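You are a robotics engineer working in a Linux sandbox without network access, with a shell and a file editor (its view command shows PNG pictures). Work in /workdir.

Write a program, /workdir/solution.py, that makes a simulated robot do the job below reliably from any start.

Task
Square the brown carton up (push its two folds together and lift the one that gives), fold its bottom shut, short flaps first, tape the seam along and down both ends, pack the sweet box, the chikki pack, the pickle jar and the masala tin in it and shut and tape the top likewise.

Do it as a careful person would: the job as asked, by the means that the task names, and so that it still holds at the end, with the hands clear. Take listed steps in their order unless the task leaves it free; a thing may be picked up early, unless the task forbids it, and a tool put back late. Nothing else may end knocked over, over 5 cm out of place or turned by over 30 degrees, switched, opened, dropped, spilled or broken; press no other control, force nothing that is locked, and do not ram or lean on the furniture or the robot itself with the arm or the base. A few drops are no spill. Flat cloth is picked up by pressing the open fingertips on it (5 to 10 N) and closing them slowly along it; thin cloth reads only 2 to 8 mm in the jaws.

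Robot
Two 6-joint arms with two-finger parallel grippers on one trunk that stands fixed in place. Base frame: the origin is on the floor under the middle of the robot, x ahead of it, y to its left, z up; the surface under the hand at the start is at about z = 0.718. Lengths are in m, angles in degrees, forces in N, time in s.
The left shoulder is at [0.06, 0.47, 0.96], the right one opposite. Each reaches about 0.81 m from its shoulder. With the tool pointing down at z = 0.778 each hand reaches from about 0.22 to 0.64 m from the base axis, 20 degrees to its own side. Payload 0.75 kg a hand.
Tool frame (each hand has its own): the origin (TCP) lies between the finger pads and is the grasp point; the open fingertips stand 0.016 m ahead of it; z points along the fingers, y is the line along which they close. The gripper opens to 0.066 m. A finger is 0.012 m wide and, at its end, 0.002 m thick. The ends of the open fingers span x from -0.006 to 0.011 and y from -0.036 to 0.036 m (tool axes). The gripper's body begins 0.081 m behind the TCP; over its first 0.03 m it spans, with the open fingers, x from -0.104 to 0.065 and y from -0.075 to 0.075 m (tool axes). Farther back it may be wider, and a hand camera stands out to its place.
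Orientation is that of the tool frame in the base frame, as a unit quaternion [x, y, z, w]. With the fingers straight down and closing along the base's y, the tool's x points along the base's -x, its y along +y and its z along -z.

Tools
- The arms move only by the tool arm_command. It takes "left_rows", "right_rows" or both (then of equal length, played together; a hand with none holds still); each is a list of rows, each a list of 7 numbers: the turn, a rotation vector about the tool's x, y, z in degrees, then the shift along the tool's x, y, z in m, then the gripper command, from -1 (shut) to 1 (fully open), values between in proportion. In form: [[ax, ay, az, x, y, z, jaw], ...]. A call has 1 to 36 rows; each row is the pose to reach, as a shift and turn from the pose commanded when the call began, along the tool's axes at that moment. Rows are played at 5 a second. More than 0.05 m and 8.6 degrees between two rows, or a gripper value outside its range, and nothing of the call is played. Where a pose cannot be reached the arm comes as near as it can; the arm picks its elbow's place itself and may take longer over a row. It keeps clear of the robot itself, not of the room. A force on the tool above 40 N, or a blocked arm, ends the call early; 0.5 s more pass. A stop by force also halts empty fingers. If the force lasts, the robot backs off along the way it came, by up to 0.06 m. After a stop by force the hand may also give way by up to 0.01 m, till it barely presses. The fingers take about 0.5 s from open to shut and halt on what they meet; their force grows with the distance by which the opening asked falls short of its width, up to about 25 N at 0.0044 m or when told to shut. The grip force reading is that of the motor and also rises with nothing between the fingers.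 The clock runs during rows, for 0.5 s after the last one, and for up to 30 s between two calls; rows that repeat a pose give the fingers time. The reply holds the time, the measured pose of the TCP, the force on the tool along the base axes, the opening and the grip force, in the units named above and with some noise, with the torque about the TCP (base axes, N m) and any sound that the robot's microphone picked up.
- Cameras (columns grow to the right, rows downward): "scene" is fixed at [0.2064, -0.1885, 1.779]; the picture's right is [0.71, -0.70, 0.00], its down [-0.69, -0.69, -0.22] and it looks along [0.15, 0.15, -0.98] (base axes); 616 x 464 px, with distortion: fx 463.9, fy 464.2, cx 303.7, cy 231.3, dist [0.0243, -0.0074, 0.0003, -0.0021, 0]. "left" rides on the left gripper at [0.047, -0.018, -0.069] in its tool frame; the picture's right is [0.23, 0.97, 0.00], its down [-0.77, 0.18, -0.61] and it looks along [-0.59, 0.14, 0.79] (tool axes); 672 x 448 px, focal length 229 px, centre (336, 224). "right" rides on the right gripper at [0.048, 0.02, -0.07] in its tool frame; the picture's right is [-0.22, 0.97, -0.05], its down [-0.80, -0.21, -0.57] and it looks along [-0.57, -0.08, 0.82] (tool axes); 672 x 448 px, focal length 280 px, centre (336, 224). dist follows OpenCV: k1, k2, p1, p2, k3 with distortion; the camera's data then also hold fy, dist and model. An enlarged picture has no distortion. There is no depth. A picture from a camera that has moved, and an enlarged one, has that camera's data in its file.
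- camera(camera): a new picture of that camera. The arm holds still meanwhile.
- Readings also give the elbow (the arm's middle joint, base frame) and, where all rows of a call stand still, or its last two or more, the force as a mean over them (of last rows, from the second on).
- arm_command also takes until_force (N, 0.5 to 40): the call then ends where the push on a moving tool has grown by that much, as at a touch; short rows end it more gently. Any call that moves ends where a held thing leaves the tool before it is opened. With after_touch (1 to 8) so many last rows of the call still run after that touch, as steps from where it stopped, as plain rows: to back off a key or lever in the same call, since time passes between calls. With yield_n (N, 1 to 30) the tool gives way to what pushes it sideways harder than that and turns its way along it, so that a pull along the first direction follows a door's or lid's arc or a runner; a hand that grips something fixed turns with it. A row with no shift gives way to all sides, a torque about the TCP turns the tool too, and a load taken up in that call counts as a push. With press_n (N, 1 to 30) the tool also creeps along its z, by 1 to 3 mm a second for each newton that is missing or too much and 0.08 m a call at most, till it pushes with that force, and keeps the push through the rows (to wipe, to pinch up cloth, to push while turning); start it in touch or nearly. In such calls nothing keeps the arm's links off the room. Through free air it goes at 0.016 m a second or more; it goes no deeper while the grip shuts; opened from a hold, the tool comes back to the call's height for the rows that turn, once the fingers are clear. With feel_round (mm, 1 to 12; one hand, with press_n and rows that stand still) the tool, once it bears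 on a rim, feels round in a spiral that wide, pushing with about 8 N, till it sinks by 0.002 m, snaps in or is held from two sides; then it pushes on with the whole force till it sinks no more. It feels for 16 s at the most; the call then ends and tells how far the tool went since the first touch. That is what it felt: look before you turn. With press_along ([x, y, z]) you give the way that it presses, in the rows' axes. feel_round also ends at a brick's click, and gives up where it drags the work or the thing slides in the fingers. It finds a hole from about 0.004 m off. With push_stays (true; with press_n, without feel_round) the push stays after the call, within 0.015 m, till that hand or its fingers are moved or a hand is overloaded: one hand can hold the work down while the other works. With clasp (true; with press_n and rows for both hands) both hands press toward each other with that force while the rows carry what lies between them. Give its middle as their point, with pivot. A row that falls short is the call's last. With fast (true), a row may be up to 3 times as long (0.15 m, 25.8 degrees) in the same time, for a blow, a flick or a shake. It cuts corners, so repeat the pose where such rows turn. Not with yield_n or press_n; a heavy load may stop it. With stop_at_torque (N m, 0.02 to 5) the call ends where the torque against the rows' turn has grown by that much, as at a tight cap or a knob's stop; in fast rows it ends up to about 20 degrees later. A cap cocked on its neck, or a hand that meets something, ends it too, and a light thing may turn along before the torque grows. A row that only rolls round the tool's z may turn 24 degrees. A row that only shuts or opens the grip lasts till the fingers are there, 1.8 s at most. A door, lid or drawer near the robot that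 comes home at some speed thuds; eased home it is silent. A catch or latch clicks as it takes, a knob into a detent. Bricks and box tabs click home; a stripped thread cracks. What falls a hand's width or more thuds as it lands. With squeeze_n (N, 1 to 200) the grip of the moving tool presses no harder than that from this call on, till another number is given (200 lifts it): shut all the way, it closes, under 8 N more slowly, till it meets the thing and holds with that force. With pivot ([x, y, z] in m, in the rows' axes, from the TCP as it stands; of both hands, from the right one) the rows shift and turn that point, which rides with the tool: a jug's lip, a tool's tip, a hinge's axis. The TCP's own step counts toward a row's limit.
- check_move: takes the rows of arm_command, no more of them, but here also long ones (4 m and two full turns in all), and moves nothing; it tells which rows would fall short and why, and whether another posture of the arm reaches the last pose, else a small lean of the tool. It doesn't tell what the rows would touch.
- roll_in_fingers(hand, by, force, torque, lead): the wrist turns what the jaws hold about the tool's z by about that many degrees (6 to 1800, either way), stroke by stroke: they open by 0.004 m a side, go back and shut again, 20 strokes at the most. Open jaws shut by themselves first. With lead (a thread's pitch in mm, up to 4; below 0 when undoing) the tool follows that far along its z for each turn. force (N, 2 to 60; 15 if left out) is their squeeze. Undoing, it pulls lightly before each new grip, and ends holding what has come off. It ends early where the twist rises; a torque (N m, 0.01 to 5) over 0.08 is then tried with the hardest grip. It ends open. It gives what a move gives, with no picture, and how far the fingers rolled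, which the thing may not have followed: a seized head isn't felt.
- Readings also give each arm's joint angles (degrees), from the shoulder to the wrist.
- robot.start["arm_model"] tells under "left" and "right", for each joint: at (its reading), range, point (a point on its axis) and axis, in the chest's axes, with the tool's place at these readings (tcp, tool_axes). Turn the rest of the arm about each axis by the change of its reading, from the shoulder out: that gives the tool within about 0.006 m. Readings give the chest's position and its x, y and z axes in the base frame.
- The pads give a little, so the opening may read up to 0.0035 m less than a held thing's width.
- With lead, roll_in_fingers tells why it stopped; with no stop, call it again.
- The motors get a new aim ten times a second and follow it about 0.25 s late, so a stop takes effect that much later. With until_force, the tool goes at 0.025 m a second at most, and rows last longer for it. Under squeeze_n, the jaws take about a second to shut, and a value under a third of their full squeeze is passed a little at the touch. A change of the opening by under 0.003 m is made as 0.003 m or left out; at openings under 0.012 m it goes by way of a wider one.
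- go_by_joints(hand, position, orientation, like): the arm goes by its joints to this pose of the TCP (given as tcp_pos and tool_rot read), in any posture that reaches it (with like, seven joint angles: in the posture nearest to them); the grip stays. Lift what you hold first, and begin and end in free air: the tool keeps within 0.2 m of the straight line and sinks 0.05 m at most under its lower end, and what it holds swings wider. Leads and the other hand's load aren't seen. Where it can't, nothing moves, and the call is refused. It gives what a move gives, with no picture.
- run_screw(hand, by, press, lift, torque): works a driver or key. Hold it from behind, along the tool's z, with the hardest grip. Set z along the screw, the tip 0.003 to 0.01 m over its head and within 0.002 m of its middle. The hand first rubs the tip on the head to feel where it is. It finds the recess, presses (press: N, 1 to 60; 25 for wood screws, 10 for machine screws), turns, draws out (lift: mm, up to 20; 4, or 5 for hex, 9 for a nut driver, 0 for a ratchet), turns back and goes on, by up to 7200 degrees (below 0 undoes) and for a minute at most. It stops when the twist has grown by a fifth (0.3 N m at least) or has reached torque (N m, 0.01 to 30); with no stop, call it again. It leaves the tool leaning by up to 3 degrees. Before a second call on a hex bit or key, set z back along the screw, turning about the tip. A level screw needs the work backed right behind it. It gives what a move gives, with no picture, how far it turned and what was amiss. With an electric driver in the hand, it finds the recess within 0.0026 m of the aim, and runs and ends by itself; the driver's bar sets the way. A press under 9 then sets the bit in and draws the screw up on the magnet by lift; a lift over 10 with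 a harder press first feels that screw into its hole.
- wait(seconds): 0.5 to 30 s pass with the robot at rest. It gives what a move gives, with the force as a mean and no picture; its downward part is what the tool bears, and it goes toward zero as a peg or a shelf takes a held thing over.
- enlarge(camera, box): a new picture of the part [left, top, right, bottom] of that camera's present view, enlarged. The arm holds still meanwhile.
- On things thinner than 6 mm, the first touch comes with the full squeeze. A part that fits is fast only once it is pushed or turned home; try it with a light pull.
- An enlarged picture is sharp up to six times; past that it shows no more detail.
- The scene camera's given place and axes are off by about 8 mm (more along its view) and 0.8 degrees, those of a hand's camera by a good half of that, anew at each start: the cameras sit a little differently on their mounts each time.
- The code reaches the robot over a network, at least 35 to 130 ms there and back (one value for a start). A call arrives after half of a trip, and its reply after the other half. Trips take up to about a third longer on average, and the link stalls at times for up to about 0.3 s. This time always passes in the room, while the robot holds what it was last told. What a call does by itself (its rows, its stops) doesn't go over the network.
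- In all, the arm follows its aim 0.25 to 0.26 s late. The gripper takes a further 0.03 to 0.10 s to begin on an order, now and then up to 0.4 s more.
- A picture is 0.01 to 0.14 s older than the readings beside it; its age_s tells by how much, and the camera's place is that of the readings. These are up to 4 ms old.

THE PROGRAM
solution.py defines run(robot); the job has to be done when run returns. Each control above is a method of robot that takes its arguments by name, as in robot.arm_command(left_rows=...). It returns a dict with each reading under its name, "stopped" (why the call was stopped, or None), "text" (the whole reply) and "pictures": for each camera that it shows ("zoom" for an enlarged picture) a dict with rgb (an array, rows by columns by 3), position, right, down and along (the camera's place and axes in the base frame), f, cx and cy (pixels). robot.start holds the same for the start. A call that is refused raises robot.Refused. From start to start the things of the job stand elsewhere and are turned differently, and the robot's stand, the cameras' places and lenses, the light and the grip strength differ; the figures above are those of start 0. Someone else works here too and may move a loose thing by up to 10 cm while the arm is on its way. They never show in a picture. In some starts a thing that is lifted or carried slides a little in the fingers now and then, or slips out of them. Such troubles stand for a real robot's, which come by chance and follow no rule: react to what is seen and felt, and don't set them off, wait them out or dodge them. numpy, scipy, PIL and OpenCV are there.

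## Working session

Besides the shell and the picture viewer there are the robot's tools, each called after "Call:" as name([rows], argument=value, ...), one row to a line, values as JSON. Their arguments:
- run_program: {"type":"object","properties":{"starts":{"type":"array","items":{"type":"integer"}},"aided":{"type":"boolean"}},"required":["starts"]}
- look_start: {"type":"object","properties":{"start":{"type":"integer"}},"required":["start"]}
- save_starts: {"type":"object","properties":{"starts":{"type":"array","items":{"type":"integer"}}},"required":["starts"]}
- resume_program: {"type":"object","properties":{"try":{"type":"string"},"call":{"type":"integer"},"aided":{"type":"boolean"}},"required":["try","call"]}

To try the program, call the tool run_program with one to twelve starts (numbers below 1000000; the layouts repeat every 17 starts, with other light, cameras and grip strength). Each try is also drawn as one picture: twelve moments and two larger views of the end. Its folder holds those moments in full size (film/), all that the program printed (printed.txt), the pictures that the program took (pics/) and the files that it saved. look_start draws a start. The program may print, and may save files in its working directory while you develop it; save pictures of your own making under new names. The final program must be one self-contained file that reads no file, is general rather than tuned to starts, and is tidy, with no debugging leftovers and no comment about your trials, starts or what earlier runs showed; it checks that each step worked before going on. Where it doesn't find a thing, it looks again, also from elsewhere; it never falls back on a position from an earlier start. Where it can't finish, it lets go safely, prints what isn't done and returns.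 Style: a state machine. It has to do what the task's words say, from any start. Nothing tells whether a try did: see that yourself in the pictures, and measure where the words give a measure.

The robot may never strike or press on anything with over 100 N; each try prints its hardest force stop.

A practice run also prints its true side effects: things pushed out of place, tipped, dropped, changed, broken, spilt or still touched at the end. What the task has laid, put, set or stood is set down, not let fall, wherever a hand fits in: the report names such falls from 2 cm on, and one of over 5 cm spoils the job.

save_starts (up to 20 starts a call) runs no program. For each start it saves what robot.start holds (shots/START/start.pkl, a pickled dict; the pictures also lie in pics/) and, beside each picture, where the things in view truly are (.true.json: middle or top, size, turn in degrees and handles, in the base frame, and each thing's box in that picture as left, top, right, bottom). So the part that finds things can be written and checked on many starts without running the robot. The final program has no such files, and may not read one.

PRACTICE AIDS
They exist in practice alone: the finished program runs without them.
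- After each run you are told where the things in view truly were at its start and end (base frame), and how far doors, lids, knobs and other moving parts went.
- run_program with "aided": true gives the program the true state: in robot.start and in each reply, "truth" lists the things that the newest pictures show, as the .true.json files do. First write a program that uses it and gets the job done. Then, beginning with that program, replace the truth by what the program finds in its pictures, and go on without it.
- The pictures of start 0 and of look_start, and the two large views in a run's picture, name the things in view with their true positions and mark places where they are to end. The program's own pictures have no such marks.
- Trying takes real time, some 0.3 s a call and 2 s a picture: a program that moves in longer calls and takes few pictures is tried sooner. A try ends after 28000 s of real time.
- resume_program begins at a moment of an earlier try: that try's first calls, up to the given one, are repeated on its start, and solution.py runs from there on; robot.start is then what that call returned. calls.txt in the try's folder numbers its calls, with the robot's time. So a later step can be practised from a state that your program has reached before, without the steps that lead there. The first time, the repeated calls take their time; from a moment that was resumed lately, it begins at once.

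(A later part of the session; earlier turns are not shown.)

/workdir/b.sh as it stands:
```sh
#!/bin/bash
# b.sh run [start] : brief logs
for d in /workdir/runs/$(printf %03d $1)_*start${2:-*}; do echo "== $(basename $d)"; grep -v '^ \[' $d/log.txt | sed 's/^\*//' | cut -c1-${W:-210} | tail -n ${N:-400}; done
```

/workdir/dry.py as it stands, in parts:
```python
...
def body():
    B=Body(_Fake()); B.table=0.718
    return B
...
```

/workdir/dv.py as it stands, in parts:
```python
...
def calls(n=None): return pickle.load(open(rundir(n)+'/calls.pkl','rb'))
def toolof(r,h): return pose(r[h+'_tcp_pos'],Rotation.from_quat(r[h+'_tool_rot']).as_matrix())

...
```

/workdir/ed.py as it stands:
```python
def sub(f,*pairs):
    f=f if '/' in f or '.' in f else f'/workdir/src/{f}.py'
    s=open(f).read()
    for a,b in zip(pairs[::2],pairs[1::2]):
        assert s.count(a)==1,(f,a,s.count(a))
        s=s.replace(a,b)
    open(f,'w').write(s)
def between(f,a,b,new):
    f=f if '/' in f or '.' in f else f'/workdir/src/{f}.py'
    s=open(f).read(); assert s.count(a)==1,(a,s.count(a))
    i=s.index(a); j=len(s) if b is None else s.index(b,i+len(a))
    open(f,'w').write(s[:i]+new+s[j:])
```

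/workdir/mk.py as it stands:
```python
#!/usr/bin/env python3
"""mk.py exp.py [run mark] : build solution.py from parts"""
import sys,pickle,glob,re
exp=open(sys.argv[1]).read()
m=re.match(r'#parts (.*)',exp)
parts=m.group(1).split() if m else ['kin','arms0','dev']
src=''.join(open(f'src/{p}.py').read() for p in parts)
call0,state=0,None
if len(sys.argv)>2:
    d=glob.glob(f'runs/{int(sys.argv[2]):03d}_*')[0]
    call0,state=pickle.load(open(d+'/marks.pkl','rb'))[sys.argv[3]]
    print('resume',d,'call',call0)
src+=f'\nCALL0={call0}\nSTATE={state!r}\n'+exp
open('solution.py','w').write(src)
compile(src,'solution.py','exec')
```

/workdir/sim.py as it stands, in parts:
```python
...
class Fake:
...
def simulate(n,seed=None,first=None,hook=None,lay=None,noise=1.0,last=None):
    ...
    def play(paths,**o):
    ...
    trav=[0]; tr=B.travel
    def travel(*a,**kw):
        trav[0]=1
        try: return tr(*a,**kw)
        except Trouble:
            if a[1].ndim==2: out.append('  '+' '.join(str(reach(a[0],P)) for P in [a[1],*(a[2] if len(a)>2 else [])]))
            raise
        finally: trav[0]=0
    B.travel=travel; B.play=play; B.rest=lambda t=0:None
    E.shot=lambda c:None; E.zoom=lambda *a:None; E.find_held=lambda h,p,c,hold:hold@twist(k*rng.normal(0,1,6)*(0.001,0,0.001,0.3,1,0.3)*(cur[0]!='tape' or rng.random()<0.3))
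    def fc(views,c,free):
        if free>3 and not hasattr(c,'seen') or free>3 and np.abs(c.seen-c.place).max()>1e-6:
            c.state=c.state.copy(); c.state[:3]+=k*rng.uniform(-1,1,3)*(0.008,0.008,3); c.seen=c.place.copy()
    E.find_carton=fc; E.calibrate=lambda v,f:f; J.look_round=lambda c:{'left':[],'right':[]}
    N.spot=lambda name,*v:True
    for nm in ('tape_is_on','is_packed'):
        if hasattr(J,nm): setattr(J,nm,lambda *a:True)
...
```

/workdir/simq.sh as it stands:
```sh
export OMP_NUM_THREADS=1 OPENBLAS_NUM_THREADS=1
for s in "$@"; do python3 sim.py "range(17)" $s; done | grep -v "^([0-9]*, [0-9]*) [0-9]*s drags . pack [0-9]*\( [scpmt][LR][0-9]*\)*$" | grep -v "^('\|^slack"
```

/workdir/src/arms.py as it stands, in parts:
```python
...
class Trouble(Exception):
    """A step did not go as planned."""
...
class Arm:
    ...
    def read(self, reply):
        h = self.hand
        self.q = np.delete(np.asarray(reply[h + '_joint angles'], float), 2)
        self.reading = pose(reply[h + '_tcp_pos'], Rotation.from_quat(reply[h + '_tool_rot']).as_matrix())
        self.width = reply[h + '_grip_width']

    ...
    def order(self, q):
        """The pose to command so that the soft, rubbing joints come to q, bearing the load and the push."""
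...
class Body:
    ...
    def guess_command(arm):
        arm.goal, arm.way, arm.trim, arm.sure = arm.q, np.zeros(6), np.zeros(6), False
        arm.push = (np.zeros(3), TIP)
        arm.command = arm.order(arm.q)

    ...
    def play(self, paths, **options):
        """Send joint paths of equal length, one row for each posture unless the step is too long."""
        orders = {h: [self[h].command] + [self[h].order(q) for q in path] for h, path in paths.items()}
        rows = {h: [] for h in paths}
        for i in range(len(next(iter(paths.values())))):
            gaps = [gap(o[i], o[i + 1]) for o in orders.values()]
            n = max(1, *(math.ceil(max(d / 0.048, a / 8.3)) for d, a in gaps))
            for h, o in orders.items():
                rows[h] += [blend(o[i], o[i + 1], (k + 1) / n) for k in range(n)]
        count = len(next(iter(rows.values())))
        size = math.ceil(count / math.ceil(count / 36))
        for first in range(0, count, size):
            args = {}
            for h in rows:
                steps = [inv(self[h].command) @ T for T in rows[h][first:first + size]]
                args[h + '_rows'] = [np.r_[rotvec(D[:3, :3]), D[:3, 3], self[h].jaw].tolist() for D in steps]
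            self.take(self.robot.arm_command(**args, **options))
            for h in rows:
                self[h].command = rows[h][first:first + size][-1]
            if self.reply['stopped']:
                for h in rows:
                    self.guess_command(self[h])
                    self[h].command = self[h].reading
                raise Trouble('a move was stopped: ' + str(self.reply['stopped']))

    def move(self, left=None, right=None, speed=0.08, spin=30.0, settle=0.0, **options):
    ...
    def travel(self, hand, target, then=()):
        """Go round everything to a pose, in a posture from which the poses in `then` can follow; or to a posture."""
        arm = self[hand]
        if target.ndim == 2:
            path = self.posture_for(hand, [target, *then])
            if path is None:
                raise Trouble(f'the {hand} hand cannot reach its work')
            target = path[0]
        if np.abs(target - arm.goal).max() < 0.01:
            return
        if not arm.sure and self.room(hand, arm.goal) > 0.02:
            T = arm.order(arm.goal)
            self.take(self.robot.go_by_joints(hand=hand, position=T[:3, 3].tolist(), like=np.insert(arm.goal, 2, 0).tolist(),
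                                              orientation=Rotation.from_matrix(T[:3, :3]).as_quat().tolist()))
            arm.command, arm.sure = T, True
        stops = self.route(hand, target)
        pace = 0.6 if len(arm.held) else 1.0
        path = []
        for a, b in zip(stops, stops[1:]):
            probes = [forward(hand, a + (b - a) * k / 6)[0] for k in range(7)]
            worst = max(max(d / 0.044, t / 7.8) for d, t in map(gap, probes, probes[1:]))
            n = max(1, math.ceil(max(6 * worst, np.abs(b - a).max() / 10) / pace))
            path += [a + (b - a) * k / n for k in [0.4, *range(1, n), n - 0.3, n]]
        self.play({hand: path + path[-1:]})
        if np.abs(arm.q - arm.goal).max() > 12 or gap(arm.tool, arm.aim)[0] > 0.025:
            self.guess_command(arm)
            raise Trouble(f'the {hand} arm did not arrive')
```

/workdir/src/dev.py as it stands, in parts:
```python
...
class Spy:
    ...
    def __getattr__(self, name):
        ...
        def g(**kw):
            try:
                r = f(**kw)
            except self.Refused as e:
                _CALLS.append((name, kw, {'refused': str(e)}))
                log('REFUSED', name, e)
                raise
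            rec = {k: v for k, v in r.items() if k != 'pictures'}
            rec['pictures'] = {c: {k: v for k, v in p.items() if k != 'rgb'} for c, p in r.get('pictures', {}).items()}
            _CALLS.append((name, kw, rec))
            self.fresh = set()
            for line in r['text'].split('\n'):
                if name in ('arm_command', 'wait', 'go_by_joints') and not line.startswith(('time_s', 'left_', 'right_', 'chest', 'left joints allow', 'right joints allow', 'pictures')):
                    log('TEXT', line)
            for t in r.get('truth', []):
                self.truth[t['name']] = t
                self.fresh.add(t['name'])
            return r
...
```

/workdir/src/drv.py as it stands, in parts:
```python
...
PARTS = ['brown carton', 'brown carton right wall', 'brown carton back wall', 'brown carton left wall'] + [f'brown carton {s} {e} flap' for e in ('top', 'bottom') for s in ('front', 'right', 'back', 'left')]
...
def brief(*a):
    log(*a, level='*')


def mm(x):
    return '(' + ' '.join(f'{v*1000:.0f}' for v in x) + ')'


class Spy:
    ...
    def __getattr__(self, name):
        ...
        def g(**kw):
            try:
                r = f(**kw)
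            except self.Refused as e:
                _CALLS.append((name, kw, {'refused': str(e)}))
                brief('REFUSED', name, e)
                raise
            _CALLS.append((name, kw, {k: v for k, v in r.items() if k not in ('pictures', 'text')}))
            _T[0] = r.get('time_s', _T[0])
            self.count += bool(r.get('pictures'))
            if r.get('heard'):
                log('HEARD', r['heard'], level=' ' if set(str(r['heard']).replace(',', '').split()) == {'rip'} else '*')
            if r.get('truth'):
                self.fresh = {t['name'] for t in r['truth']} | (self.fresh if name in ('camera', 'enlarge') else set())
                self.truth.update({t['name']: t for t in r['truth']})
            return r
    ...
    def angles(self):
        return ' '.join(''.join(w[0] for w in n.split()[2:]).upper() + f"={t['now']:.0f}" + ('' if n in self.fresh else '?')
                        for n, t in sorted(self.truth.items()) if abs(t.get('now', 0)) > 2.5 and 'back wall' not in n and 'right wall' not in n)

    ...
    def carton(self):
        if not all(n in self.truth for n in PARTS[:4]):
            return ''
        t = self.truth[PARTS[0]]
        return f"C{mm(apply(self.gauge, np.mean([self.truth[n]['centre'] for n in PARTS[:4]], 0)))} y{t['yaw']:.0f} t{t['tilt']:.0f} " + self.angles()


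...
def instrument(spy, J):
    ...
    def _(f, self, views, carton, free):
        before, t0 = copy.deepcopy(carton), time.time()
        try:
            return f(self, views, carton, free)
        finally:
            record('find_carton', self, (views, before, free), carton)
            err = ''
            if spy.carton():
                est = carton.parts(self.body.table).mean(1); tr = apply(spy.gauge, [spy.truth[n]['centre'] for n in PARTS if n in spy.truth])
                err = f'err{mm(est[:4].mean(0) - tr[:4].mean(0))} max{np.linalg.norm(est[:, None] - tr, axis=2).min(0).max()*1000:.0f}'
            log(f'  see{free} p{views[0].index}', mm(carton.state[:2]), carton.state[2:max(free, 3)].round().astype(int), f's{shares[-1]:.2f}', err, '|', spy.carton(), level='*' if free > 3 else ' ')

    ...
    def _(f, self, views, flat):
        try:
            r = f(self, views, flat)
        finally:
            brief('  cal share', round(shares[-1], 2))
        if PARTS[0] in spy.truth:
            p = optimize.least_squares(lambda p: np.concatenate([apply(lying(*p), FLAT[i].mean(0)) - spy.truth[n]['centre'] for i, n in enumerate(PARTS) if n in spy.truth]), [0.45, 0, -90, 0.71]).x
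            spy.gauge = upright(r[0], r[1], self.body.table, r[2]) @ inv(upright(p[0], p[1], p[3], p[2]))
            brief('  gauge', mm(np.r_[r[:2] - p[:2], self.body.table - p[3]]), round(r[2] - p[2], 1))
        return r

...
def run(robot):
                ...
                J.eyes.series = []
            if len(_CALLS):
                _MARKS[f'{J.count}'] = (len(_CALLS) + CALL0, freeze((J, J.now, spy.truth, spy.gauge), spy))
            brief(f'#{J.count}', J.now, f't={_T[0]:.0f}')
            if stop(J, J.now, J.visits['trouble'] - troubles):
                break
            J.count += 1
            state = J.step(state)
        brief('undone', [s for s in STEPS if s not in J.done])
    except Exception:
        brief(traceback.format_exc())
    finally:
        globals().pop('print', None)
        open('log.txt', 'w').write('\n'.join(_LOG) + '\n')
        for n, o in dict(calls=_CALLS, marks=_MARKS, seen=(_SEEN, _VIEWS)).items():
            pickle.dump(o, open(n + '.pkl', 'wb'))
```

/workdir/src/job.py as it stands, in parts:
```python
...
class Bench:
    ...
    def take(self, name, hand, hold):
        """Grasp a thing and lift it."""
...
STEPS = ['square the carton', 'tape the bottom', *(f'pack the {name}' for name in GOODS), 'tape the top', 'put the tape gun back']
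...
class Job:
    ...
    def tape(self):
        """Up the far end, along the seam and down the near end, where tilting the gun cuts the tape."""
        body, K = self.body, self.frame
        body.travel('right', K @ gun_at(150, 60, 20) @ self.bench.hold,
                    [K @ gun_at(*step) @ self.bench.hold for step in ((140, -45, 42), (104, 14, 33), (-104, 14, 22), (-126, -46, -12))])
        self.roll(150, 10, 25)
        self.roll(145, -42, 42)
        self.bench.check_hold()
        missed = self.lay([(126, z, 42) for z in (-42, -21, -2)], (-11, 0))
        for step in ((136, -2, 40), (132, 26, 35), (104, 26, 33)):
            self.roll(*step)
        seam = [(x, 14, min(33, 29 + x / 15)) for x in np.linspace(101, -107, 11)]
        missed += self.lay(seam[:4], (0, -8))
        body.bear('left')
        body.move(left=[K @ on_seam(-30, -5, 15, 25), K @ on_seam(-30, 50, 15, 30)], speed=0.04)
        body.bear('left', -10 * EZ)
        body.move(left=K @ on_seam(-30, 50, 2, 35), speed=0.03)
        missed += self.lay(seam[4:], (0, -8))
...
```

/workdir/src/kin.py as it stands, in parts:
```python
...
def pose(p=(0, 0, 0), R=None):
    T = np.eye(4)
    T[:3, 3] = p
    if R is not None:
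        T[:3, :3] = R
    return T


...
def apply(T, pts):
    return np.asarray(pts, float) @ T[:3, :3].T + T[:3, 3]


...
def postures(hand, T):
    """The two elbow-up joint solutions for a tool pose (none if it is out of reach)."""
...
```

Call:
run_program(starts=[0,2,7,12], aided=true)

```text
start 0: the program ran to its end; ended at 361 s after 183 calls; force stops 0; side effects: none; picture: runs/066_start0/film.png
truly, at the start (base frame, m): brown carton middle [0.401, -0.122, 0.72], turned -69.0 degrees; sweet box middle [0.518, 0.155, 0.736], turned -78.0 degrees; brown carton inside top [0.354, -0.14, 0.797], turned -69.0 degrees; chikki pack middle [0.378, 0.119, 0.732], turned -90.0 degrees; pickle jar middle [0.363, 0.251, 0.749], turned 76.0 degrees; masala tin middle [0.449, 0.25, 0.742], turned -1.0 degrees; brown carton left top flap middle [0.473, -0.058, 0.727], turned to 0.0 degrees (shut 90.0, open 0.0); brown carton left bottom flap middle [0.304, -0.121, 0.727], turned to 0.0 degrees (shut 90.0, open 0.0); brown carton left wall middle [0.388, -0.09, 0.727], turned to 2.0 degrees (shut 90.0, open 0.0); brown carton front bottom flap middle [0.313, -0.155, 0.72], turned to 0.0 degrees (shut 90.0, open 0.0); brown carton front top flap middle [0.489, -0.089, 0.72], turned to 0.0 degrees (shut 90.0, open 0.0); brown carton back bottom flap middle [0.366, -0.296, 0.729], turned to 0.0 degrees (shut 90.0, open 0.0); brown carton back wall middle [0.454, -0.263, 0.729], turned to 178.0 degrees (shut 90.0, open 0.0)
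truly, at the end (base frame, m): brown carton middle [0.43, -0.073, 0.72], turned -88.0 degrees; sweet box middle [0.569, 0.213, 0.736], turned -61.0 degrees; chikki pack middle [0.427, 0.347, 0.732], turned 179.0 degrees; pickle jar middle [0.363, 0.251, 0.749], turned 76.0 degrees; masala tin middle [0.534, 0.335, 0.742], turned 13.0 degrees; brown carton back bottom flap middle [0.337, -0.102, 0.872], turned to 0.0 degrees (shut 90.0, open 0.0); brown carton right bottom flap middle [0.345, -0.201, 0.795], turned to -0.0 degrees (shut 90.0, open 0.0); brown carton back wall middle [0.431, -0.099, 0.872], turned to 99.8 degrees (shut 90.0, open 0.0); brown carton right wall middle [0.434, -0.198, 0.796], turned to 80.2 degrees (shut 90.0, open 0.0); brown carton left bottom flap middle [0.336, 0.022, 0.796], turned to 0.0 degrees (shut 90.0, open 0.0); brown carton back top flap middle [0.524, -0.095, 0.872], turned to 0.0 degrees (shut 90.0, open 0.0); brown carton left wall middle [0.426, 0.026, 0.796], turned to 80.2 degrees (shut 90.0, open 0.0); brown carton right top flap middle [0.524, -0.194, 0.795], turned to -0.0 degrees (shut 90.0, open 0.0); brown carton front bottom flap middle [0.336, -0.077, 0.72], turned to 0.0 degrees (shut 90.0, open 0.0)
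truly, parts that move: brown carton left top flap turns from 90 (shut) to 0 (open) degrees: 0 at the start, 0 to 0 on the way, 0 at the end; brown carton left bottom flap turns from 90 (shut) to 0 (open) degrees: 0 at the start, 0 to 0 on the way, 0 at the end; brown carton left wall turns from 90 (shut) to 0 (open) degrees: 2 at the start, 2 to 135 on the way, 80.2 at the end; brown carton front bottom flap turns from 90 (shut) to 0 (open) degrees: 0 at the start, 0 to 0 on the way, 0 at the end; brown carton front top flap turns from 90 (shut) to 0 (open) degrees: 0 at the start, 0 to 0.2 on the way, 0.2 at the end; brown carton back bottom flap turns from 90 (shut) to 0 (open) degrees: 0 at the start, 0 to 0 on the way, 0 at the end; brown carton back wall turns from 90 (shut) to 0 (open) degrees: 178 at the start, 45 to 178 on the way, 99.8 at the end; brown carton back top flap turns from 90 (shut) to 0 (open) degrees: 0 at the start, 0 to 0 on the way, 0 at the end

start 2: the program ran to its end; ended at 420 s after 215 calls; force stops 0; side effects: none; picture: runs/066_start2/film.png
truly, at the start (base frame, m): brown carton middle [0.467, -0.07, 0.713], turned -84.0 degrees; sweet box middle [0.398, 0.142, 0.728], turned 170.0 degrees; brown carton inside top [0.418, -0.075, 0.79], turned -84.0 degrees; chikki pack middle [0.403, 0.253, 0.725], turned 167.0 degrees; pickle jar middle [0.271, 0.347, 0.74], turned 69.0 degrees; masala tin middle [0.287, 0.13, 0.734], turned -77.0 degrees; brown carton front bottom flap middle [0.374, -0.079, 0.713], turned to 0.0 degrees (shut 90.0, open 0.0); brown carton left bottom flap middle [0.374, -0.044, 0.719], turned to 0.0 degrees (shut 90.0, open 0.0); brown carton back bottom flap middle [0.388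, -0.229, 0.722], turned to 0.0 degrees (shut 90.0, open 0.0); brown carton left wall middle [0.464, -0.035, 0.719], turned to 2.0 degrees (shut 90.0, open 0.0); brown carton back wall middle [0.482, -0.22, 0.722], turned to 178.0 degrees (shut 90.0, open 0.0); brown carton left top flap middle [0.553, -0.027, 0.719], turned to 0.0 degrees (shut 90.0, open 0.0); brown carton front top flap middle [0.561, -0.061, 0.713], turned to 0.0 degrees (shut 90.0, open 0.0); brown carton back top flap middle [0.575, -0.21, 0.722], turned to 0.0 degrees (shut 90.0, open 0.0); red tape gun middle [0.501, -0.437, 0.74], turned 9.0 degrees
truly, at the end (base frame, m): brown carton middle [0.438, -0.02, 0.713], turned -90.0 degrees; sweet box middle [0.545, 0.262, 0.728], turned -31.0 degrees; chikki pack middle [0.399, 0.287, 0.725], turned 30.0 degrees; pickle jar middle [0.271, 0.347, 0.74], turned 69.0 degrees; masala tin middle [0.291, 0.217, 0.734], turned -71.0 degrees; brown carton back bottom flap middle [0.344, -0.044, 0.865], turned to 0.0 degrees (shut 90.0, open 0.0); brown carton right bottom flap middle [0.349, -0.144, 0.788], turned to -0.0 degrees (shut 90.0, open 0.0); brown carton left bottom flap middle [0.347, 0.079, 0.789], turned to 0.2 degrees (shut 90.0, open 0.0); brown carton back wall middle [0.438, -0.044, 0.865], turned to 99.1 degrees (shut 90.0, open 0.0); brown carton right wall middle [0.439, -0.144, 0.789], turned to 80.9 degrees (shut 90.0, open 0.0); brown carton left wall middle [0.437, 0.08, 0.789], turned to 80.9 degrees (shut 90.0, open 0.0); brown carton back top flap middle [0.532, -0.043, 0.865], turned to 0.0 degrees (shut 90.0, open 0.0); brown carton right top flap middle [0.529, -0.143, 0.788], turned to -0.0 degrees (shut 90.0, open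 0.0); brown carton left top flap middle [0.527, 0.081, 0.789], turned to 0.0 degrees (shut 90.0, open 0.0)
truly, parts that move: brown carton front bottom flap turns from 90 (shut) to 0 (open) degrees: 0 at the start, 0 to 0.1 on the way, 0.1 at the end; brown carton left bottom flap turns from 90 (shut) to 0 (open) degrees: 0 at the start, 0 to 0.4 on the way, 0.2 at the end; brown carton back bottom flap turns from 90 (shut) to 0 (open) degrees: 0 at the start, 0 to 0 on the way, 0 at the end; brown carton left wall turns from 90 (shut) to 0 (open) degrees: 2 at the start, 2 to 135 on the way, 80.9 at the end; brown carton back wall turns from 90 (shut) to 0 (open) degrees: 178 at the start, 45 to 178 on the way, 99.1 at the end; brown carton left top flap turns from 90 (shut) to 0 (open) degrees: 0 at the start, 0 to 0 on the way, 0 at the end; brown carton front top flap turns from 90 (shut) to 0 (open) degrees: 0 at the start, 0 to 0 on the way, 0 at the end; brown carton back top flap turns from 90 (shut) to 0 (open) degrees: 0 at the start, 0 to 0 on the way, 0 at the end

start 7: the program ran to its end; ended at 381 s after 198 calls; force stops 0; side effects: none; picture: runs/066_start7/film.png
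truly, at the start (base frame, m): brown carton middle [0.349, -0.116, 0.714], turned -117.0 degrees; sweet box middle [0.434, 0.293, 0.729], turned -114.0 degrees; brown carton inside top [0.305, -0.093, 0.791], turned -117.0 degrees; chikki pack middle [0.531, 0.052, 0.727], turned 132.0 degrees; pickle jar middle [0.368, 0.134, 0.74], turned -144.0 degrees; masala tin middle [0.331, 0.326, 0.734], turned -161.0 degrees; brown carton left top flap middle [0.446, -0.125, 0.72], turned to 0.0 degrees (shut 90.0, open 0.0); brown carton front top flap middle [0.433, -0.158, 0.714], turned to 0.0 degrees (shut 90.0, open 0.0); brown carton left wall middle [0.365, -0.085, 0.72], turned to 2.0 degrees (shut 90.0, open 0.0); brown carton back top flap middle [0.365, -0.292, 0.723], turned to 0.0 degrees (shut 90.0, open 0.0); brown carton back wall middle [0.281, -0.249, 0.723], turned to 178.0 degrees (shut 90.0, open 0.0); brown carton left bottom flap middle [0.285, -0.044, 0.72], turned to 0.0 degrees (shut 90.0, open 0.0); brown carton front bottom flap middle [0.266, -0.073, 0.714], turned to 0.0 degrees (shut 90.0, open 0.0); brown carton back bottom flap middle [0.198, -0.207, 0.723], turned to 0.0 degrees (shut 90.0, open 0.0); leaflet middle [0.694, -0.318, 0.845], turned -93.0 degrees
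truly, at the end (base frame, m): brown carton middle [0.428, -0.059, 0.714], turned -89.0 degrees; sweet box middle [0.447, 0.297, 0.729], turned 180.0 degrees; brown carton inside top [0.379, -0.06, 0.791], turned -89.0 degrees; chikki pack middle [0.564, 0.224, 0.727], turned 90.0 degrees; pickle jar middle [0.291, 0.214, 0.74], turned -145.0 degrees; masala tin middle [0.331, 0.326, 0.734], turned -161.0 degrees; brown carton back bottom flap middle [0.335, -0.084, 0.866], turned to 0.0 degrees (shut 90.0, open 0.0); brown carton right bottom flap middle [0.34, -0.184, 0.789], turned to 0.0 degrees (shut 90.0, open 0.0); brown carton back wall middle [0.429, -0.083, 0.866], turned to 99.0 degrees (shut 90.0, open 0.0); brown carton right wall middle [0.43, -0.183, 0.79], turned to 81.0 degrees (shut 90.0, open 0.0); brown carton left bottom flap middle [0.338, 0.04, 0.79], turned to 0.2 degrees (shut 90.0, open 0.0); brown carton back top flap middle [0.523, -0.082, 0.866], turned to 0.0 degrees (shut 90.0, open 0.0); brown carton left wall middle [0.428, 0.041, 0.79], turned to 81.0 degrees (shut 90.0, open 0.0); brown carton right top flap middle [0.52, -0.182, 0.789], turned to -0.0 degrees (shut 90.0, open 0.0); brown carton front bottom flap middle [0.335, -0.06, 0.714], turned to 0.0 degrees (shut 90.0, open 0.0)
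truly, parts that move: brown carton left top flap turns from 90 (shut) to 0 (open) degrees: 0 at the start, 0 to 0 on the way, 0 at the end; brown carton front top flap turns from 90 (shut) to 0 (open) degrees: 0 at the start, 0 to 0.1 on the way, 0.1 at the end; brown carton left wall turns from 90 (shut) to 0 (open) degrees: 2 at the start, 2 to 135 on the way, 81 at the end; brown carton back top flap turns from 90 (shut) to 0 (open) degrees: 0 at the start, 0 to 0 on the way, 0 at the end; brown carton back wall turns from 90 (shut) to 0 (open) degrees: 178 at the start, 45 to 178 on the way, 99 at the end; brown carton left bottom flap turns from 90 (shut) to 0 (open) degrees: 0 at the start, 0 to 0.5 on the way, 0.2 at the end; brown carton front bottom flap turns from 90 (shut) to 0 (open) degrees: 0 at the start, 0 to 0 on the way, 0 at the end; brown carton back bottom flap turns from 90 (shut) to 0 (open) degrees: 0 at the start, 0 to 0 on the way, 0 at the end

start 12: the program ran to its end; ended at 419 s after 222 calls; force stops 0; side effects: none; picture: runs/066_start12/film.png
truly, at the start (base frame, m): sweet box middle [0.495, 0.121, 0.747], turned 17.0 degrees; brown carton inside top [0.334, -0.133, 0.808], turned -38.0 degrees; chikki pack middle [0.457, 0.24, 0.743], turned 83.0 degrees; pickle jar middle [0.375, 0.214, 0.759], turned 87.0 degrees; masala tin middle [0.323, 0.075, 0.754], turned -172.0 degrees; brown carton back bottom flap middle [0.424, -0.261, 0.74], turned to 0.0 degrees (shut 90.0, open 0.0); brown carton front bottom flap middle [0.307, -0.168, 0.731], turned to 0.0 degrees (shut 90.0, open 0.0); brown carton left bottom flap middle [0.281, -0.143, 0.738], turned to 0.0 degrees (shut 90.0, open 0.0);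 brown carton back wall middle [0.482, -0.187, 0.74], turned to 178.0 degrees (shut 90.0, open 0.0); brown carton left wall middle [0.337, -0.073, 0.738], turned to 2.0 degrees (shut 90.0, open 0.0); brown carton back top flap middle [0.54, -0.113, 0.74], turned to 0.0 degrees (shut 90.0, open 0.0); brown carton front top flap middle [0.423, -0.021, 0.731], turned to 0.0 degrees (shut 90.0, open 0.0); brown carton left top flap middle [0.393, -0.002, 0.738], turned to 0.0 degrees (shut 90.0, open 0.0)
truly, at the end (base frame, m): brown carton middle [0.428, -0.033, 0.731], turned -87.0 degrees; sweet box middle [0.568, 0.216, 0.747], turned -91.0 degrees; brown carton inside top [0.379, -0.036, 0.808], turned -87.0 degrees; chikki pack middle [0.458, 0.291, 0.743], turned 149.0 degrees; pickle jar middle [0.363, 0.256, 0.759], turned 91.0 degrees; masala tin middle [0.378, 0.353, 0.754], turned -136.0 degrees; brown carton back bottom flap middle [0.336, -0.064, 0.883], turned to 0.0 degrees (shut 90.0, open 0.0); brown carton right bottom flap middle [0.345, -0.163, 0.806], turned to -0.0 degrees (shut 90.0, open 0.0); brown carton back wall middle [0.43, -0.059, 0.883], turned to 99.9 degrees (shut 90.0, open 0.0); brown carton left bottom flap middle [0.333, 0.061, 0.807], turned to 0.0 degrees (shut 90.0, open 0.0); brown carton right wall middle [0.435, -0.158, 0.807], turned to 80.1 degrees (shut 90.0, open 0.0); brown carton left wall middle [0.423, 0.066, 0.807], turned to 80.1 degrees (shut 90.0, open 0.0); brown carton back top flap middle [0.523, -0.054, 0.883], turned to 0.0 degrees (shut 90.0, open 0.0); brown carton right top flap middle [0.525, -0.153, 0.806], turned to -0.0 degrees (shut 90.0, open 0.0); brown carton left top flap middle [0.513, 0.071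, 0.807], turned to 0.0 degrees (shut 90.0, open 0.0); brown carton front bottom flap middle [0.334, -0.038, 0.731], turned to 0.0 degrees (shut 90.0, open 0.0)
truly, parts that move: brown carton back bottom flap turns from 90 (shut) to 0 (open) degrees: 0 at the start, 0 to 0 on the way, 0 at the end; brown carton front bottom flap turns from 90 (shut) to 0 (open) degrees: 0 at the start, 0 to 0 on the way, 0 at the end; brown carton left bottom flap turns from 90 (shut) to 0 (open) degrees: 0 at the start, 0 to 0 on the way, 0 at the end; brown carton back wall turns from 90 (shut) to 0 (open) degrees: 178 at the start, 45 to 178 on the way, 99.9 at the end; brown carton left wall turns from 90 (shut) to 0 (open) degrees: 2 at the start, 2 to 135 on the way, 80.1 at the end; brown carton back top flap turns from 90 (shut) to 0 (open) degrees: 0 at the start, 0 to 0 on the way, 0 at the end; brown carton front top flap turns from 90 (shut) to 0 (open) degrees: 0 at the start, 0 to 0.1 on the way, 0.1 at the end; brown carton left top flap turns from 90 (shut) to 0 (open) degrees: 0 at the start, 0 to 0 on the way, 0 at the end
```

```bash
cd /workdir; W=150 ./b.sh 66 | grep -v "clear_table t="
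```

```text
== 066_start0
[0] #0 survey t=0
[42]   cal share 0.98
[42]   gauge (-0 7 -1) 0.9
[44]   reach sweet box left (514 161) tilt 0
[53]   held p21 sweet box s0.91 (-0 -0 2) [-0.9 -0.1  0.1] err (2 0 -2) (2 0 0)
[59]   reach chikki pack left (375 125) tilt 0
[68]   held p24 chikki pack s1.00 (0 -0 1) [-0.3  0.3  0.2] err (0 1 -1) (1 1 0)
[75]   reach masala tin left (445 257) tilt 0
[90]   spot p27 masala tin (0 -6 -1) 0
[90] #5 slide_flat t=188
[95]   see4 p28 (401 -115) [-69   3] s0.98  | 
[106]   see4 p32 (429 -75) [-88   2] s0.98  | 
[106] #7 slide_flat t=215
[109]   see4 p35 (429 -75) [-88   3] s0.98  | 
[109] #8 calibrate t=215
[138]   cal share 0.98
[138]   gauge (-2 8 -1) 0.8
[138] #9 square t=287
[143]   see4 p51 (427 -75) [-88   2] s0.98  | 
[167]   see4 p55 (429 -69) [-88  34] s0.71 err(-0 0 -1) max4 | C(430 -131 763) y-88 t1 LW=33
[178] #10 square t=355
[183]   see4 p58 (428 -65) [-87  80] s0.92 err(1 -0 -0) max2 | C(428 -77 795) y-88 t0 LW=80
[183] #11 stand_up t=361
[183] undone ['tape the bottom', 'pack the sweet box', 'pack the chikki pack', 'pack the pickle jar', 'pack the masala tin', 'tape the top', 'put the 
== 066_start12
[0] #0 survey t=0
[40]   cal share 0.99
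[40]   gauge (-0 3 -1) 0.3
[41]   reach sweet box left (493 124) tilt 0
[51]   held p20 sweet box s0.99 (3 -0 0) [-0.5 -0.2 -0.2] err (-0 4 -1) (-0 1 -1)
[59]   reach chikki pack left (455 243) tilt 15
[69]   held p23 chikki pack s0.69 (2 -0 2) [-0.9 -1.9  0.5] err (-1 1 -3) (-1 1 -1)
[76]   reach pickle jar left (373 217) tilt 0
[86]   held p26 pickle jar s0.92 (-0 -0 1) [-0.3  0.3 -0.2] err (-1 0 -0) (-1 0 1)
[92]   reach masala tin left (322 80) tilt 0
[109] #6 slide_flat t=211
[114]   see4 p30 (365 -91) [-38   2] s0.98 err(1 0 -0) max1 | C(423 -137 735) y-38 t0 
[126]   see4 p34 (427 -43) [-86   2] s0.99 err(-17 -6 -0) max62 | C(450 -112 735) y-86 t0 
[126] #8 slide_flat t=244
[129]   see4 p37 (427 -43) [-86   2] s0.98 err(-17 -6 -0) max62 | C(450 -112 735) y-86 t0 
[143]   see4 p41 (428 -40) [-88   2] s0.99 err(-18 -5 -0) max65 | C(450 -110 735) y-88 t0 
[143] #10 slide_flat t=267
[146]   see4 p44 (428 -40) [-88   2] s0.99 err(-18 -5 -0) max65 | C(450 -110 735) y-88 t0 
[146] #11 calibrate t=267
[175]   cal share 0.99
[175]   gauge (-2 -4 -1) -6.8
[175] #12 square t=343
[180]   see4 p60 (427 -40) [-87   2] s0.99 err(-9 5 -0) max38 | C(439 -119 735) y-88 t0 
[206]   see4 p64 (428 -32) [-88  33] s0.81 err(8 8 -1) max47 | C(422 -103 774) y-88 t1 LW=32
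[217] #13 square t=413
[222]   see4 p67 (426 -30) [-87  80] s0.91 err(1 7 -0) max23 | C(426 -50 806) y-87 t0 LW=80
[222] #14 stand_up t=419
[222] undone ['tape the bottom', 'pack the sweet box', 'pack the chikki pack', 'pack the pickle jar', 'pack the masala tin', 'tape the top', 'put the 
== 066_start2
[0] #0 survey t=0
[41]   cal share 0.99
[41]   gauge (-4 -0 2) 0.4
[42]   reach sweet box left (393 140) tilt 0
[55]   held p20 sweet box s0.70 (-0 0 2) [-0.5 -0.6  0.4] err (1 -2 -1) (1 -2 1)
[64]   spot p21 masala tin (7 -1 0) 77
[64]   reach chikki pack left (398 250) tilt 0
[74]   held p23 chikki pack s1.00 (-1 -0 1) [-0.  -0.2  0.1] err (4 -1 -1) (2 -1 0)
[80]   spot p24 masala tin (7 -1 0) 77
[80]   reach masala tin left (288 128) tilt 0
[94]   reach tape gun right (533 -422) tilt 0
[108] #6 slide_flat t=222
[114]   see4 p32 (463 -71) [-84   2] s0.97 err(-0 0 -0) max1 | C(471 -145 719) y-84 t0 
[126]   see4 p36 (432 -32) [-90   2] s0.98 err(-12 10 -1) max63 | C(445 -116 719) y-90 t0 
[126] #8 slide_flat t=252
[129]   see4 p39 (432 -32) [-90   2] s0.97 err(-12 10 -1) max63 | C(445 -116 719) y-90 t0 
[129] #9 calibrate t=252
[132] !! calibrate: the left arm did not arrive ['calibrate:1585', 'look_round:1489', 'travel:763']
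[134] #10 slide_flat t=264
[140]   see4 p43 (432 -32) [-90   2] s0.97 err(-12 10 -1) max63 | C(445 -116 719) y-90 t0 
[140] #11 calibrate t=272
[169]   cal share 0.98
[169]   gauge (-9 10 0) -4.9
[169] #12 square t=345
[174]   see4 p59 (433 -31) [-90   2] s0.97 err(-0 0 -0) max40 | C(434 -106 718) y-90 t0 
[199]   see4 p63 (437 -21) [-90  33] s0.74 err(9 -10 -1) max67 | C(427 -74 757) y-90 t1 LW=33
[210] #13 square t=413
[215]   see4 p66 (434 -20) [-89  81] s0.95 err(5 -10 -0) max24 | C(430 -22 789) y-90 t0 LW=81
[215] #14 stand_up t=420
[215] undone ['tape the bottom', 'pack the sweet box', 'pack the chikki pack', 'pack the pickle jar', 'pack the masala tin', 'tape the top', 'put the 
== 066_start7
[0] #0 survey t=0
[41]   cal share 0.98
[41]   gauge (-2 -2 2) 0.2
[42]   reach sweet box left (429 291) tilt 0
[51]   held p20 sweet box s1.00 (-0 -0 1) [-0.8  0.   0.3] err (1 0 -2) (1 0 -0)
[57]   reach chikki pack left (529 52) tilt 15
[66]   held p23 chikki pack s1.00 (-3 -1 -2) [-0.3  0.3  0. ] err (1 -3 1) (1 -1 -2)
[72]   reach pickle jar left (364 134) tilt 0
[82]   held p26 pickle jar s0.99 (1 -0 1) [ 0.2 -0.8 -0. ] err (-0 1 -1) (0 1 -0)
[88]   reach tape gun right (301 -563) tilt 12
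[103] #6 slide_flat t=202
[109]   see4 p33 (348 -118) [-117    2] s0.97 err(1 -0 -0) max2 | C(314 -185 720) y-117 t0 
[121]   see4 p37 (422 -71) [-91   4] s0.99 err(-2 0 2) max145 | C(423 -146 720) y-90 t0 
[121] #8 slide_flat t=234
[124]   see4 p40 (422 -71) [-91   4] s0.99 err(-2 0 2) max145 | C(423 -146 720) y-90 t0 
[124] #9 calibrate t=234
[152]   cal share 0.98
[152]   gauge (-3 -1 1) -0.1
[152] #10 square t=306
[157]   see4 p56 (422 -71) [-90   2] s1.00 err(0 0 -0) max1 | C(422 -146 720) y-90 t0 
[182]   see4 p60 (426 -62) [-91  34] s0.65 err(-0 3 -1) max6 | C(426 -127 760) y-90 t1 LW=34
[193] #11 square t=374
[198]   see4 p63 (425 -60) [-89  81] s0.96 err(-0 -0 -0) max1 | C(426 -72 791) y-89 t0 LW=81
[198] #12 stand_up t=381
[198] undone ['tape the bottom', 'pack the sweet box', 'pack the chikki pack', 'pack the pickle jar', 'pack the masala tin', 'tape the top', 'put the 
```

```bash
cd /workdir && python3 - <<'E'
from dv import *
c=calls((66,2))
for i in (119,120,121,122,129,130,131,132,133):
    n,k,r=c[i]; print(i+1,n,[x for x in k],len(k.get('left_rows',[])),r.get('time_s'),r.get('left_joint angles'),r.get('stopped'),r.get('left_wrist_force'),[x for x in r if not x.startswith(('left','right','chest','time','stopped','truth'))])
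k=c[131][1]; r0=c[129][2]; T0=toolof(r0,'left')
for row in k['left_rows'][::2]+k['left_rows'][-1:]:
    T=T0@pose(row[3:6],cv2.Rodrigues(np.radians(row[:3]))[0]); print([q.round().astype(int) for q in postures('left',T)])
E
grep -a "\[13[0-4]\]" runs/066_start2/log.txt | cut -c1-120
```

```text
120 arm_command ['left_rows', 'right_rows'] 10 244.1 [57.3, 51.2, 0.0, 72.8, -0.8, 53.8, 4.0] None [11.3, -17.1, -1.5] []
121 arm_command ['left_rows', 'right_rows'] 3 245.3 [57.3, 45.8, 0.0, 73.0, -0.8, 59.5, 3.4] None [-0.9, 1.3, -7.3] []
122 arm_command ['left_rows'] 15 248.9 [50.2, -37.5, 0.0, 124.6, 0.0, 58.0, 0.4] None [4.6, -9.7, 4.8] []
123 arm_command ['right_rows'] 0 252.3 [50.2, -37.6, 0.0, 124.7, 0.0, 58.0, 0.4] None [5.2, -8.9, 5.0] []
130 arm_command ['left_rows'] 22 258.2 [95.9, 22.0, 0.0, 106.8, -77.0, 61.1, -28.7] None [1.6, 12.1, 2.8] []
131 camera ['camera'] 0 None None None None ['taken']
132 arm_command ['left_rows'] 17 260.9 [61.3, 18.4, 0.0, 100.1, -96.4, 0.9, -53.9] None [-6.3, 9.4, 5.3] []
133 arm_command ['left_rows', 'squeeze_n'] 4 262.3 [61.3, 18.4, 0.0, 100.1, -96.5, 0.9, -53.9] None [-7.1, 8.8, 5.6] []
134 arm_command ['right_rows', 'squeeze_n'] 0 263.7 [61.3, 18.4, 0.0, 100.1, -96.5, 0.9, -53.9] None [-6.9, 8.7, 4.4] []
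[array([ 93,  19, 107, -78,  57, -30]), array([ 93,  19, 107, 102, -57, 150])]
[array([ 85,  16, 105, -82,  42, -37]), array([ 85,  16, 105,  98, -42, 143])]
[array([ 74,  12, 103, -87,  24, -46]), array([ 74,  12, 103,  93, -24, 134])]
[array([ 68,  10, 102, -89,  14, -50]), array([ 68,  10, 102,  91, -14, 130])]
[array([ 63,  16, 101, -94,   6, -53]), array([ 63,  16, 101,  86,  -6, 127])]
[array([ 54,  24,  99,  91,  12, 109]), array([ 54,  24,  99, -89, -12, -71])]
[array([44, 31, 96, 87, 29, 99]), array([ 44,  31,  96, -93, -29, -81])]
[array([36, 38, 95, 84, 44, 89]), array([ 36,  38,  95, -96, -44, -91])]
[array([35, 39, 94, 84, 47, 87]), array([ 35,  39,  94, -96, -47, -93])]
[array([35, 39, 94, 84, 47, 87]), array([ 35,  39,  94, -96, -47, -93])]
 [130] look_round L(206 7 224)e(0 2 -1)w66F(2 12 3) C(445 -116 719) y-90 t0  
 [131] pic 42 left look_round
 [132] look_round L(368 -53 275)e(-75 -79 144)w66F(-6 9 5) C(445 -116 719) y-90 t0  
*[132] !! calibrate: the left arm did not arrive ['calibrate:1585', 'look_round:1489', 'travel:763']
 [133] let_go L(368 -53 275)e(0 1 1)w66F(-7 9 6) C(445 -116 719) y-90 t0  
 [134] let_go R(240 -254 356)e(-0 -0 -2)w66F(6 6 2) C(445 -116 719) y-90 t0  
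*[134] #10 slide_flat t=264
```

```bash
cd /workdir && grep -ah "TEXT" runs/*/log.txt | grep -v heard | sed 's/^\[[0-9]*\] //; s/[0-9.]\+/N/g' | sort | uniq -c | sort -rn | head -12 | cut -c1-250; grep -a "^ *132" runs/066_start2/calls.txt | cut -c1-300; grep -a "132" runs/066_start2/calls.txt | rev | cut -c1-200 | rev | head -3
```

```text
      6 TEXT stops so far: N, the hardest at N N
      4 TEXT stopped in row N (right hand): the force on the tool passed its limit at N N (the readings are from after the stop); the commanded pose is now the measured one
      4 TEXT right hand out of reach, approached as far as the arm can: row N (row N: the arm would meet the robot's body; short by N m and N degrees)
      2 TEXT stopped in row N (left hand): the force on the tool passed its limit at N N (the readings are from after the stop); the commanded pose is now the measured one
      1 TEXT stopped in row N (left hand): the held thing left the tool; the commanded pose is now the measured one
      1 TEXT left hand out of reach, approached as far as the arm can: row N (row N: the arm can't take that pose from this posture; short by N m and N degrees)
132 260.9 s arm_commandbash: rev: command not found
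bash: rev: command not found
```

```bash
cd /workdir && python3 - <<'E'
exec(open('ed.py').read())
sub('arms',"""            if self.reply['stopped']:
                for h in rows:
                    self.guess_command(self[h])
                    self[h].command = self[h].reading
                raise Trouble('a move was stopped: ' + str(self.reply['stopped']))
""","""            stopped = self.reply['stopped']
            if stopped or 'out of reach' in self.reply['text']:
                for h in rows:
                    self.guess_command(self[h])
                    if stopped:
                        self[h].command = self[h].reading
                raise Trouble(f'a move was stopped: {stopped}' if stopped else 'a move fell short')

    def by_joints(self, hand, q):
        \"\"\"A short hop that also tells the arm its posture.\"\"\"
        arm = self[hand]
        T = arm.order(q)
        try:
            self.take(self.robot.go_by_joints(hand=hand, position=T[:3, 3].tolist(), like=np.insert(q, 2, 0).tolist(),
                                              orientation=Rotation.from_matrix(T[:3, :3]).as_quat().tolist()))
            arm.command, arm.sure = T, True
        except self.robot.Refused:
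            self.play({hand: [q]})
""","""            T = arm.order(arm.goal)
            self.take(self.robot.go_by_joints(hand=hand, position=T[:3, 3].tolist(), like=np.insert(arm.goal, 2, 0).tolist(),
                                              orientation=Rotation.from_matrix(T[:3, :3]).as_quat().tolist()))
            arm.command, arm.sure = T, True
""","            self.by_joints(hand, arm.goal)\n",
"        self.play({hand: path + path[-1:]})\n","""        # rows can't take the wrist through its straight posture
        for k, (bent, part) in enumerate(itertools.groupby(path + path[-1:], lambda q: abs(q[4]) > 7)):
            part = list(part)
            if bent and k or not bent and part[-1] is path[-1]:
                self.by_joints(hand, part[0 if bent else -1])
            if bent:
                self.play({hand: part})
""")
sub('drv',"""            if r.get('heard'):""","""            for line in r['text'].split('\\n'):
                if 'out of reach' in line or line.startswith('stopped'):
                    brief('TEXT', line)
            if r.get('heard'):""",
"for i, n in enumerate(PARTS) if n in spy.truth]","for i, n in enumerate(PARTS) if n in spy.fresh]",
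"""            if spy.carton():
                est = carton.parts(self.body.table).mean(1); tr = apply(spy.gauge, [spy.truth[n]['centre'] for n in PARTS if n in spy.truth])
                err = f'err{mm(est[:4].mean(0) - tr[:4].mean(0))} max{np.linalg.norm(est[:, None] - tr, axis=2).min(0).max()*1000:.0f}'
""","""            if spy.fresh & set(PARTS):
                est = carton.parts(self.body.table).mean(1); tr = apply(spy.gauge, [spy.truth[n]['centre'] for n in PARTS if n in spy.fresh])
                d = est[np.linalg.norm(est[:, None] - tr, axis=2).argmin(0)] - tr
                err = f'err{mm(np.median(d, 0))} max{np.linalg.norm(d, axis=1).max()*1000:.0f}'
""","err, '|', spy.carton(), level","err, '|', spy.angles(), level",
"C{mm(apply(","C{'' if set(PARTS[:4]) <= self.fresh else '?'}{mm(apply(",
"brief('undone', [s for s in STEPS if s not in J.done])","brief('undone', len([s for s in STEPS if s not in J.done]))")
sub('sim.py',"B.travel=travel;","B.by_joints=lambda h,q:play({h:[q]}); B.travel=travel;")
sub('job',"for step in ((136, -2, 40), (132, 26, 35), (104, 26, 33)):","for step in ((136, -2, 38), (132, 26, 30), (104, 26, 33)):",
"[(126, z, 42) for z in (-42, -21, -2)]","[(126, -42, 42), (126, -21, 41), (126, -2, 38)]")
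E
cat > exp/j.py <<'E'
#parts kin vis arms eyes job drv
def setup(J, spy): return None
def stop(J, name, troubles): return troubles >= 3 or (name not in ('clear_table', 'pack') and J.visits[name] >= 4)
E
./mk.py exp/j.py; sh simq.sh 100
```

```text
(no output)
```

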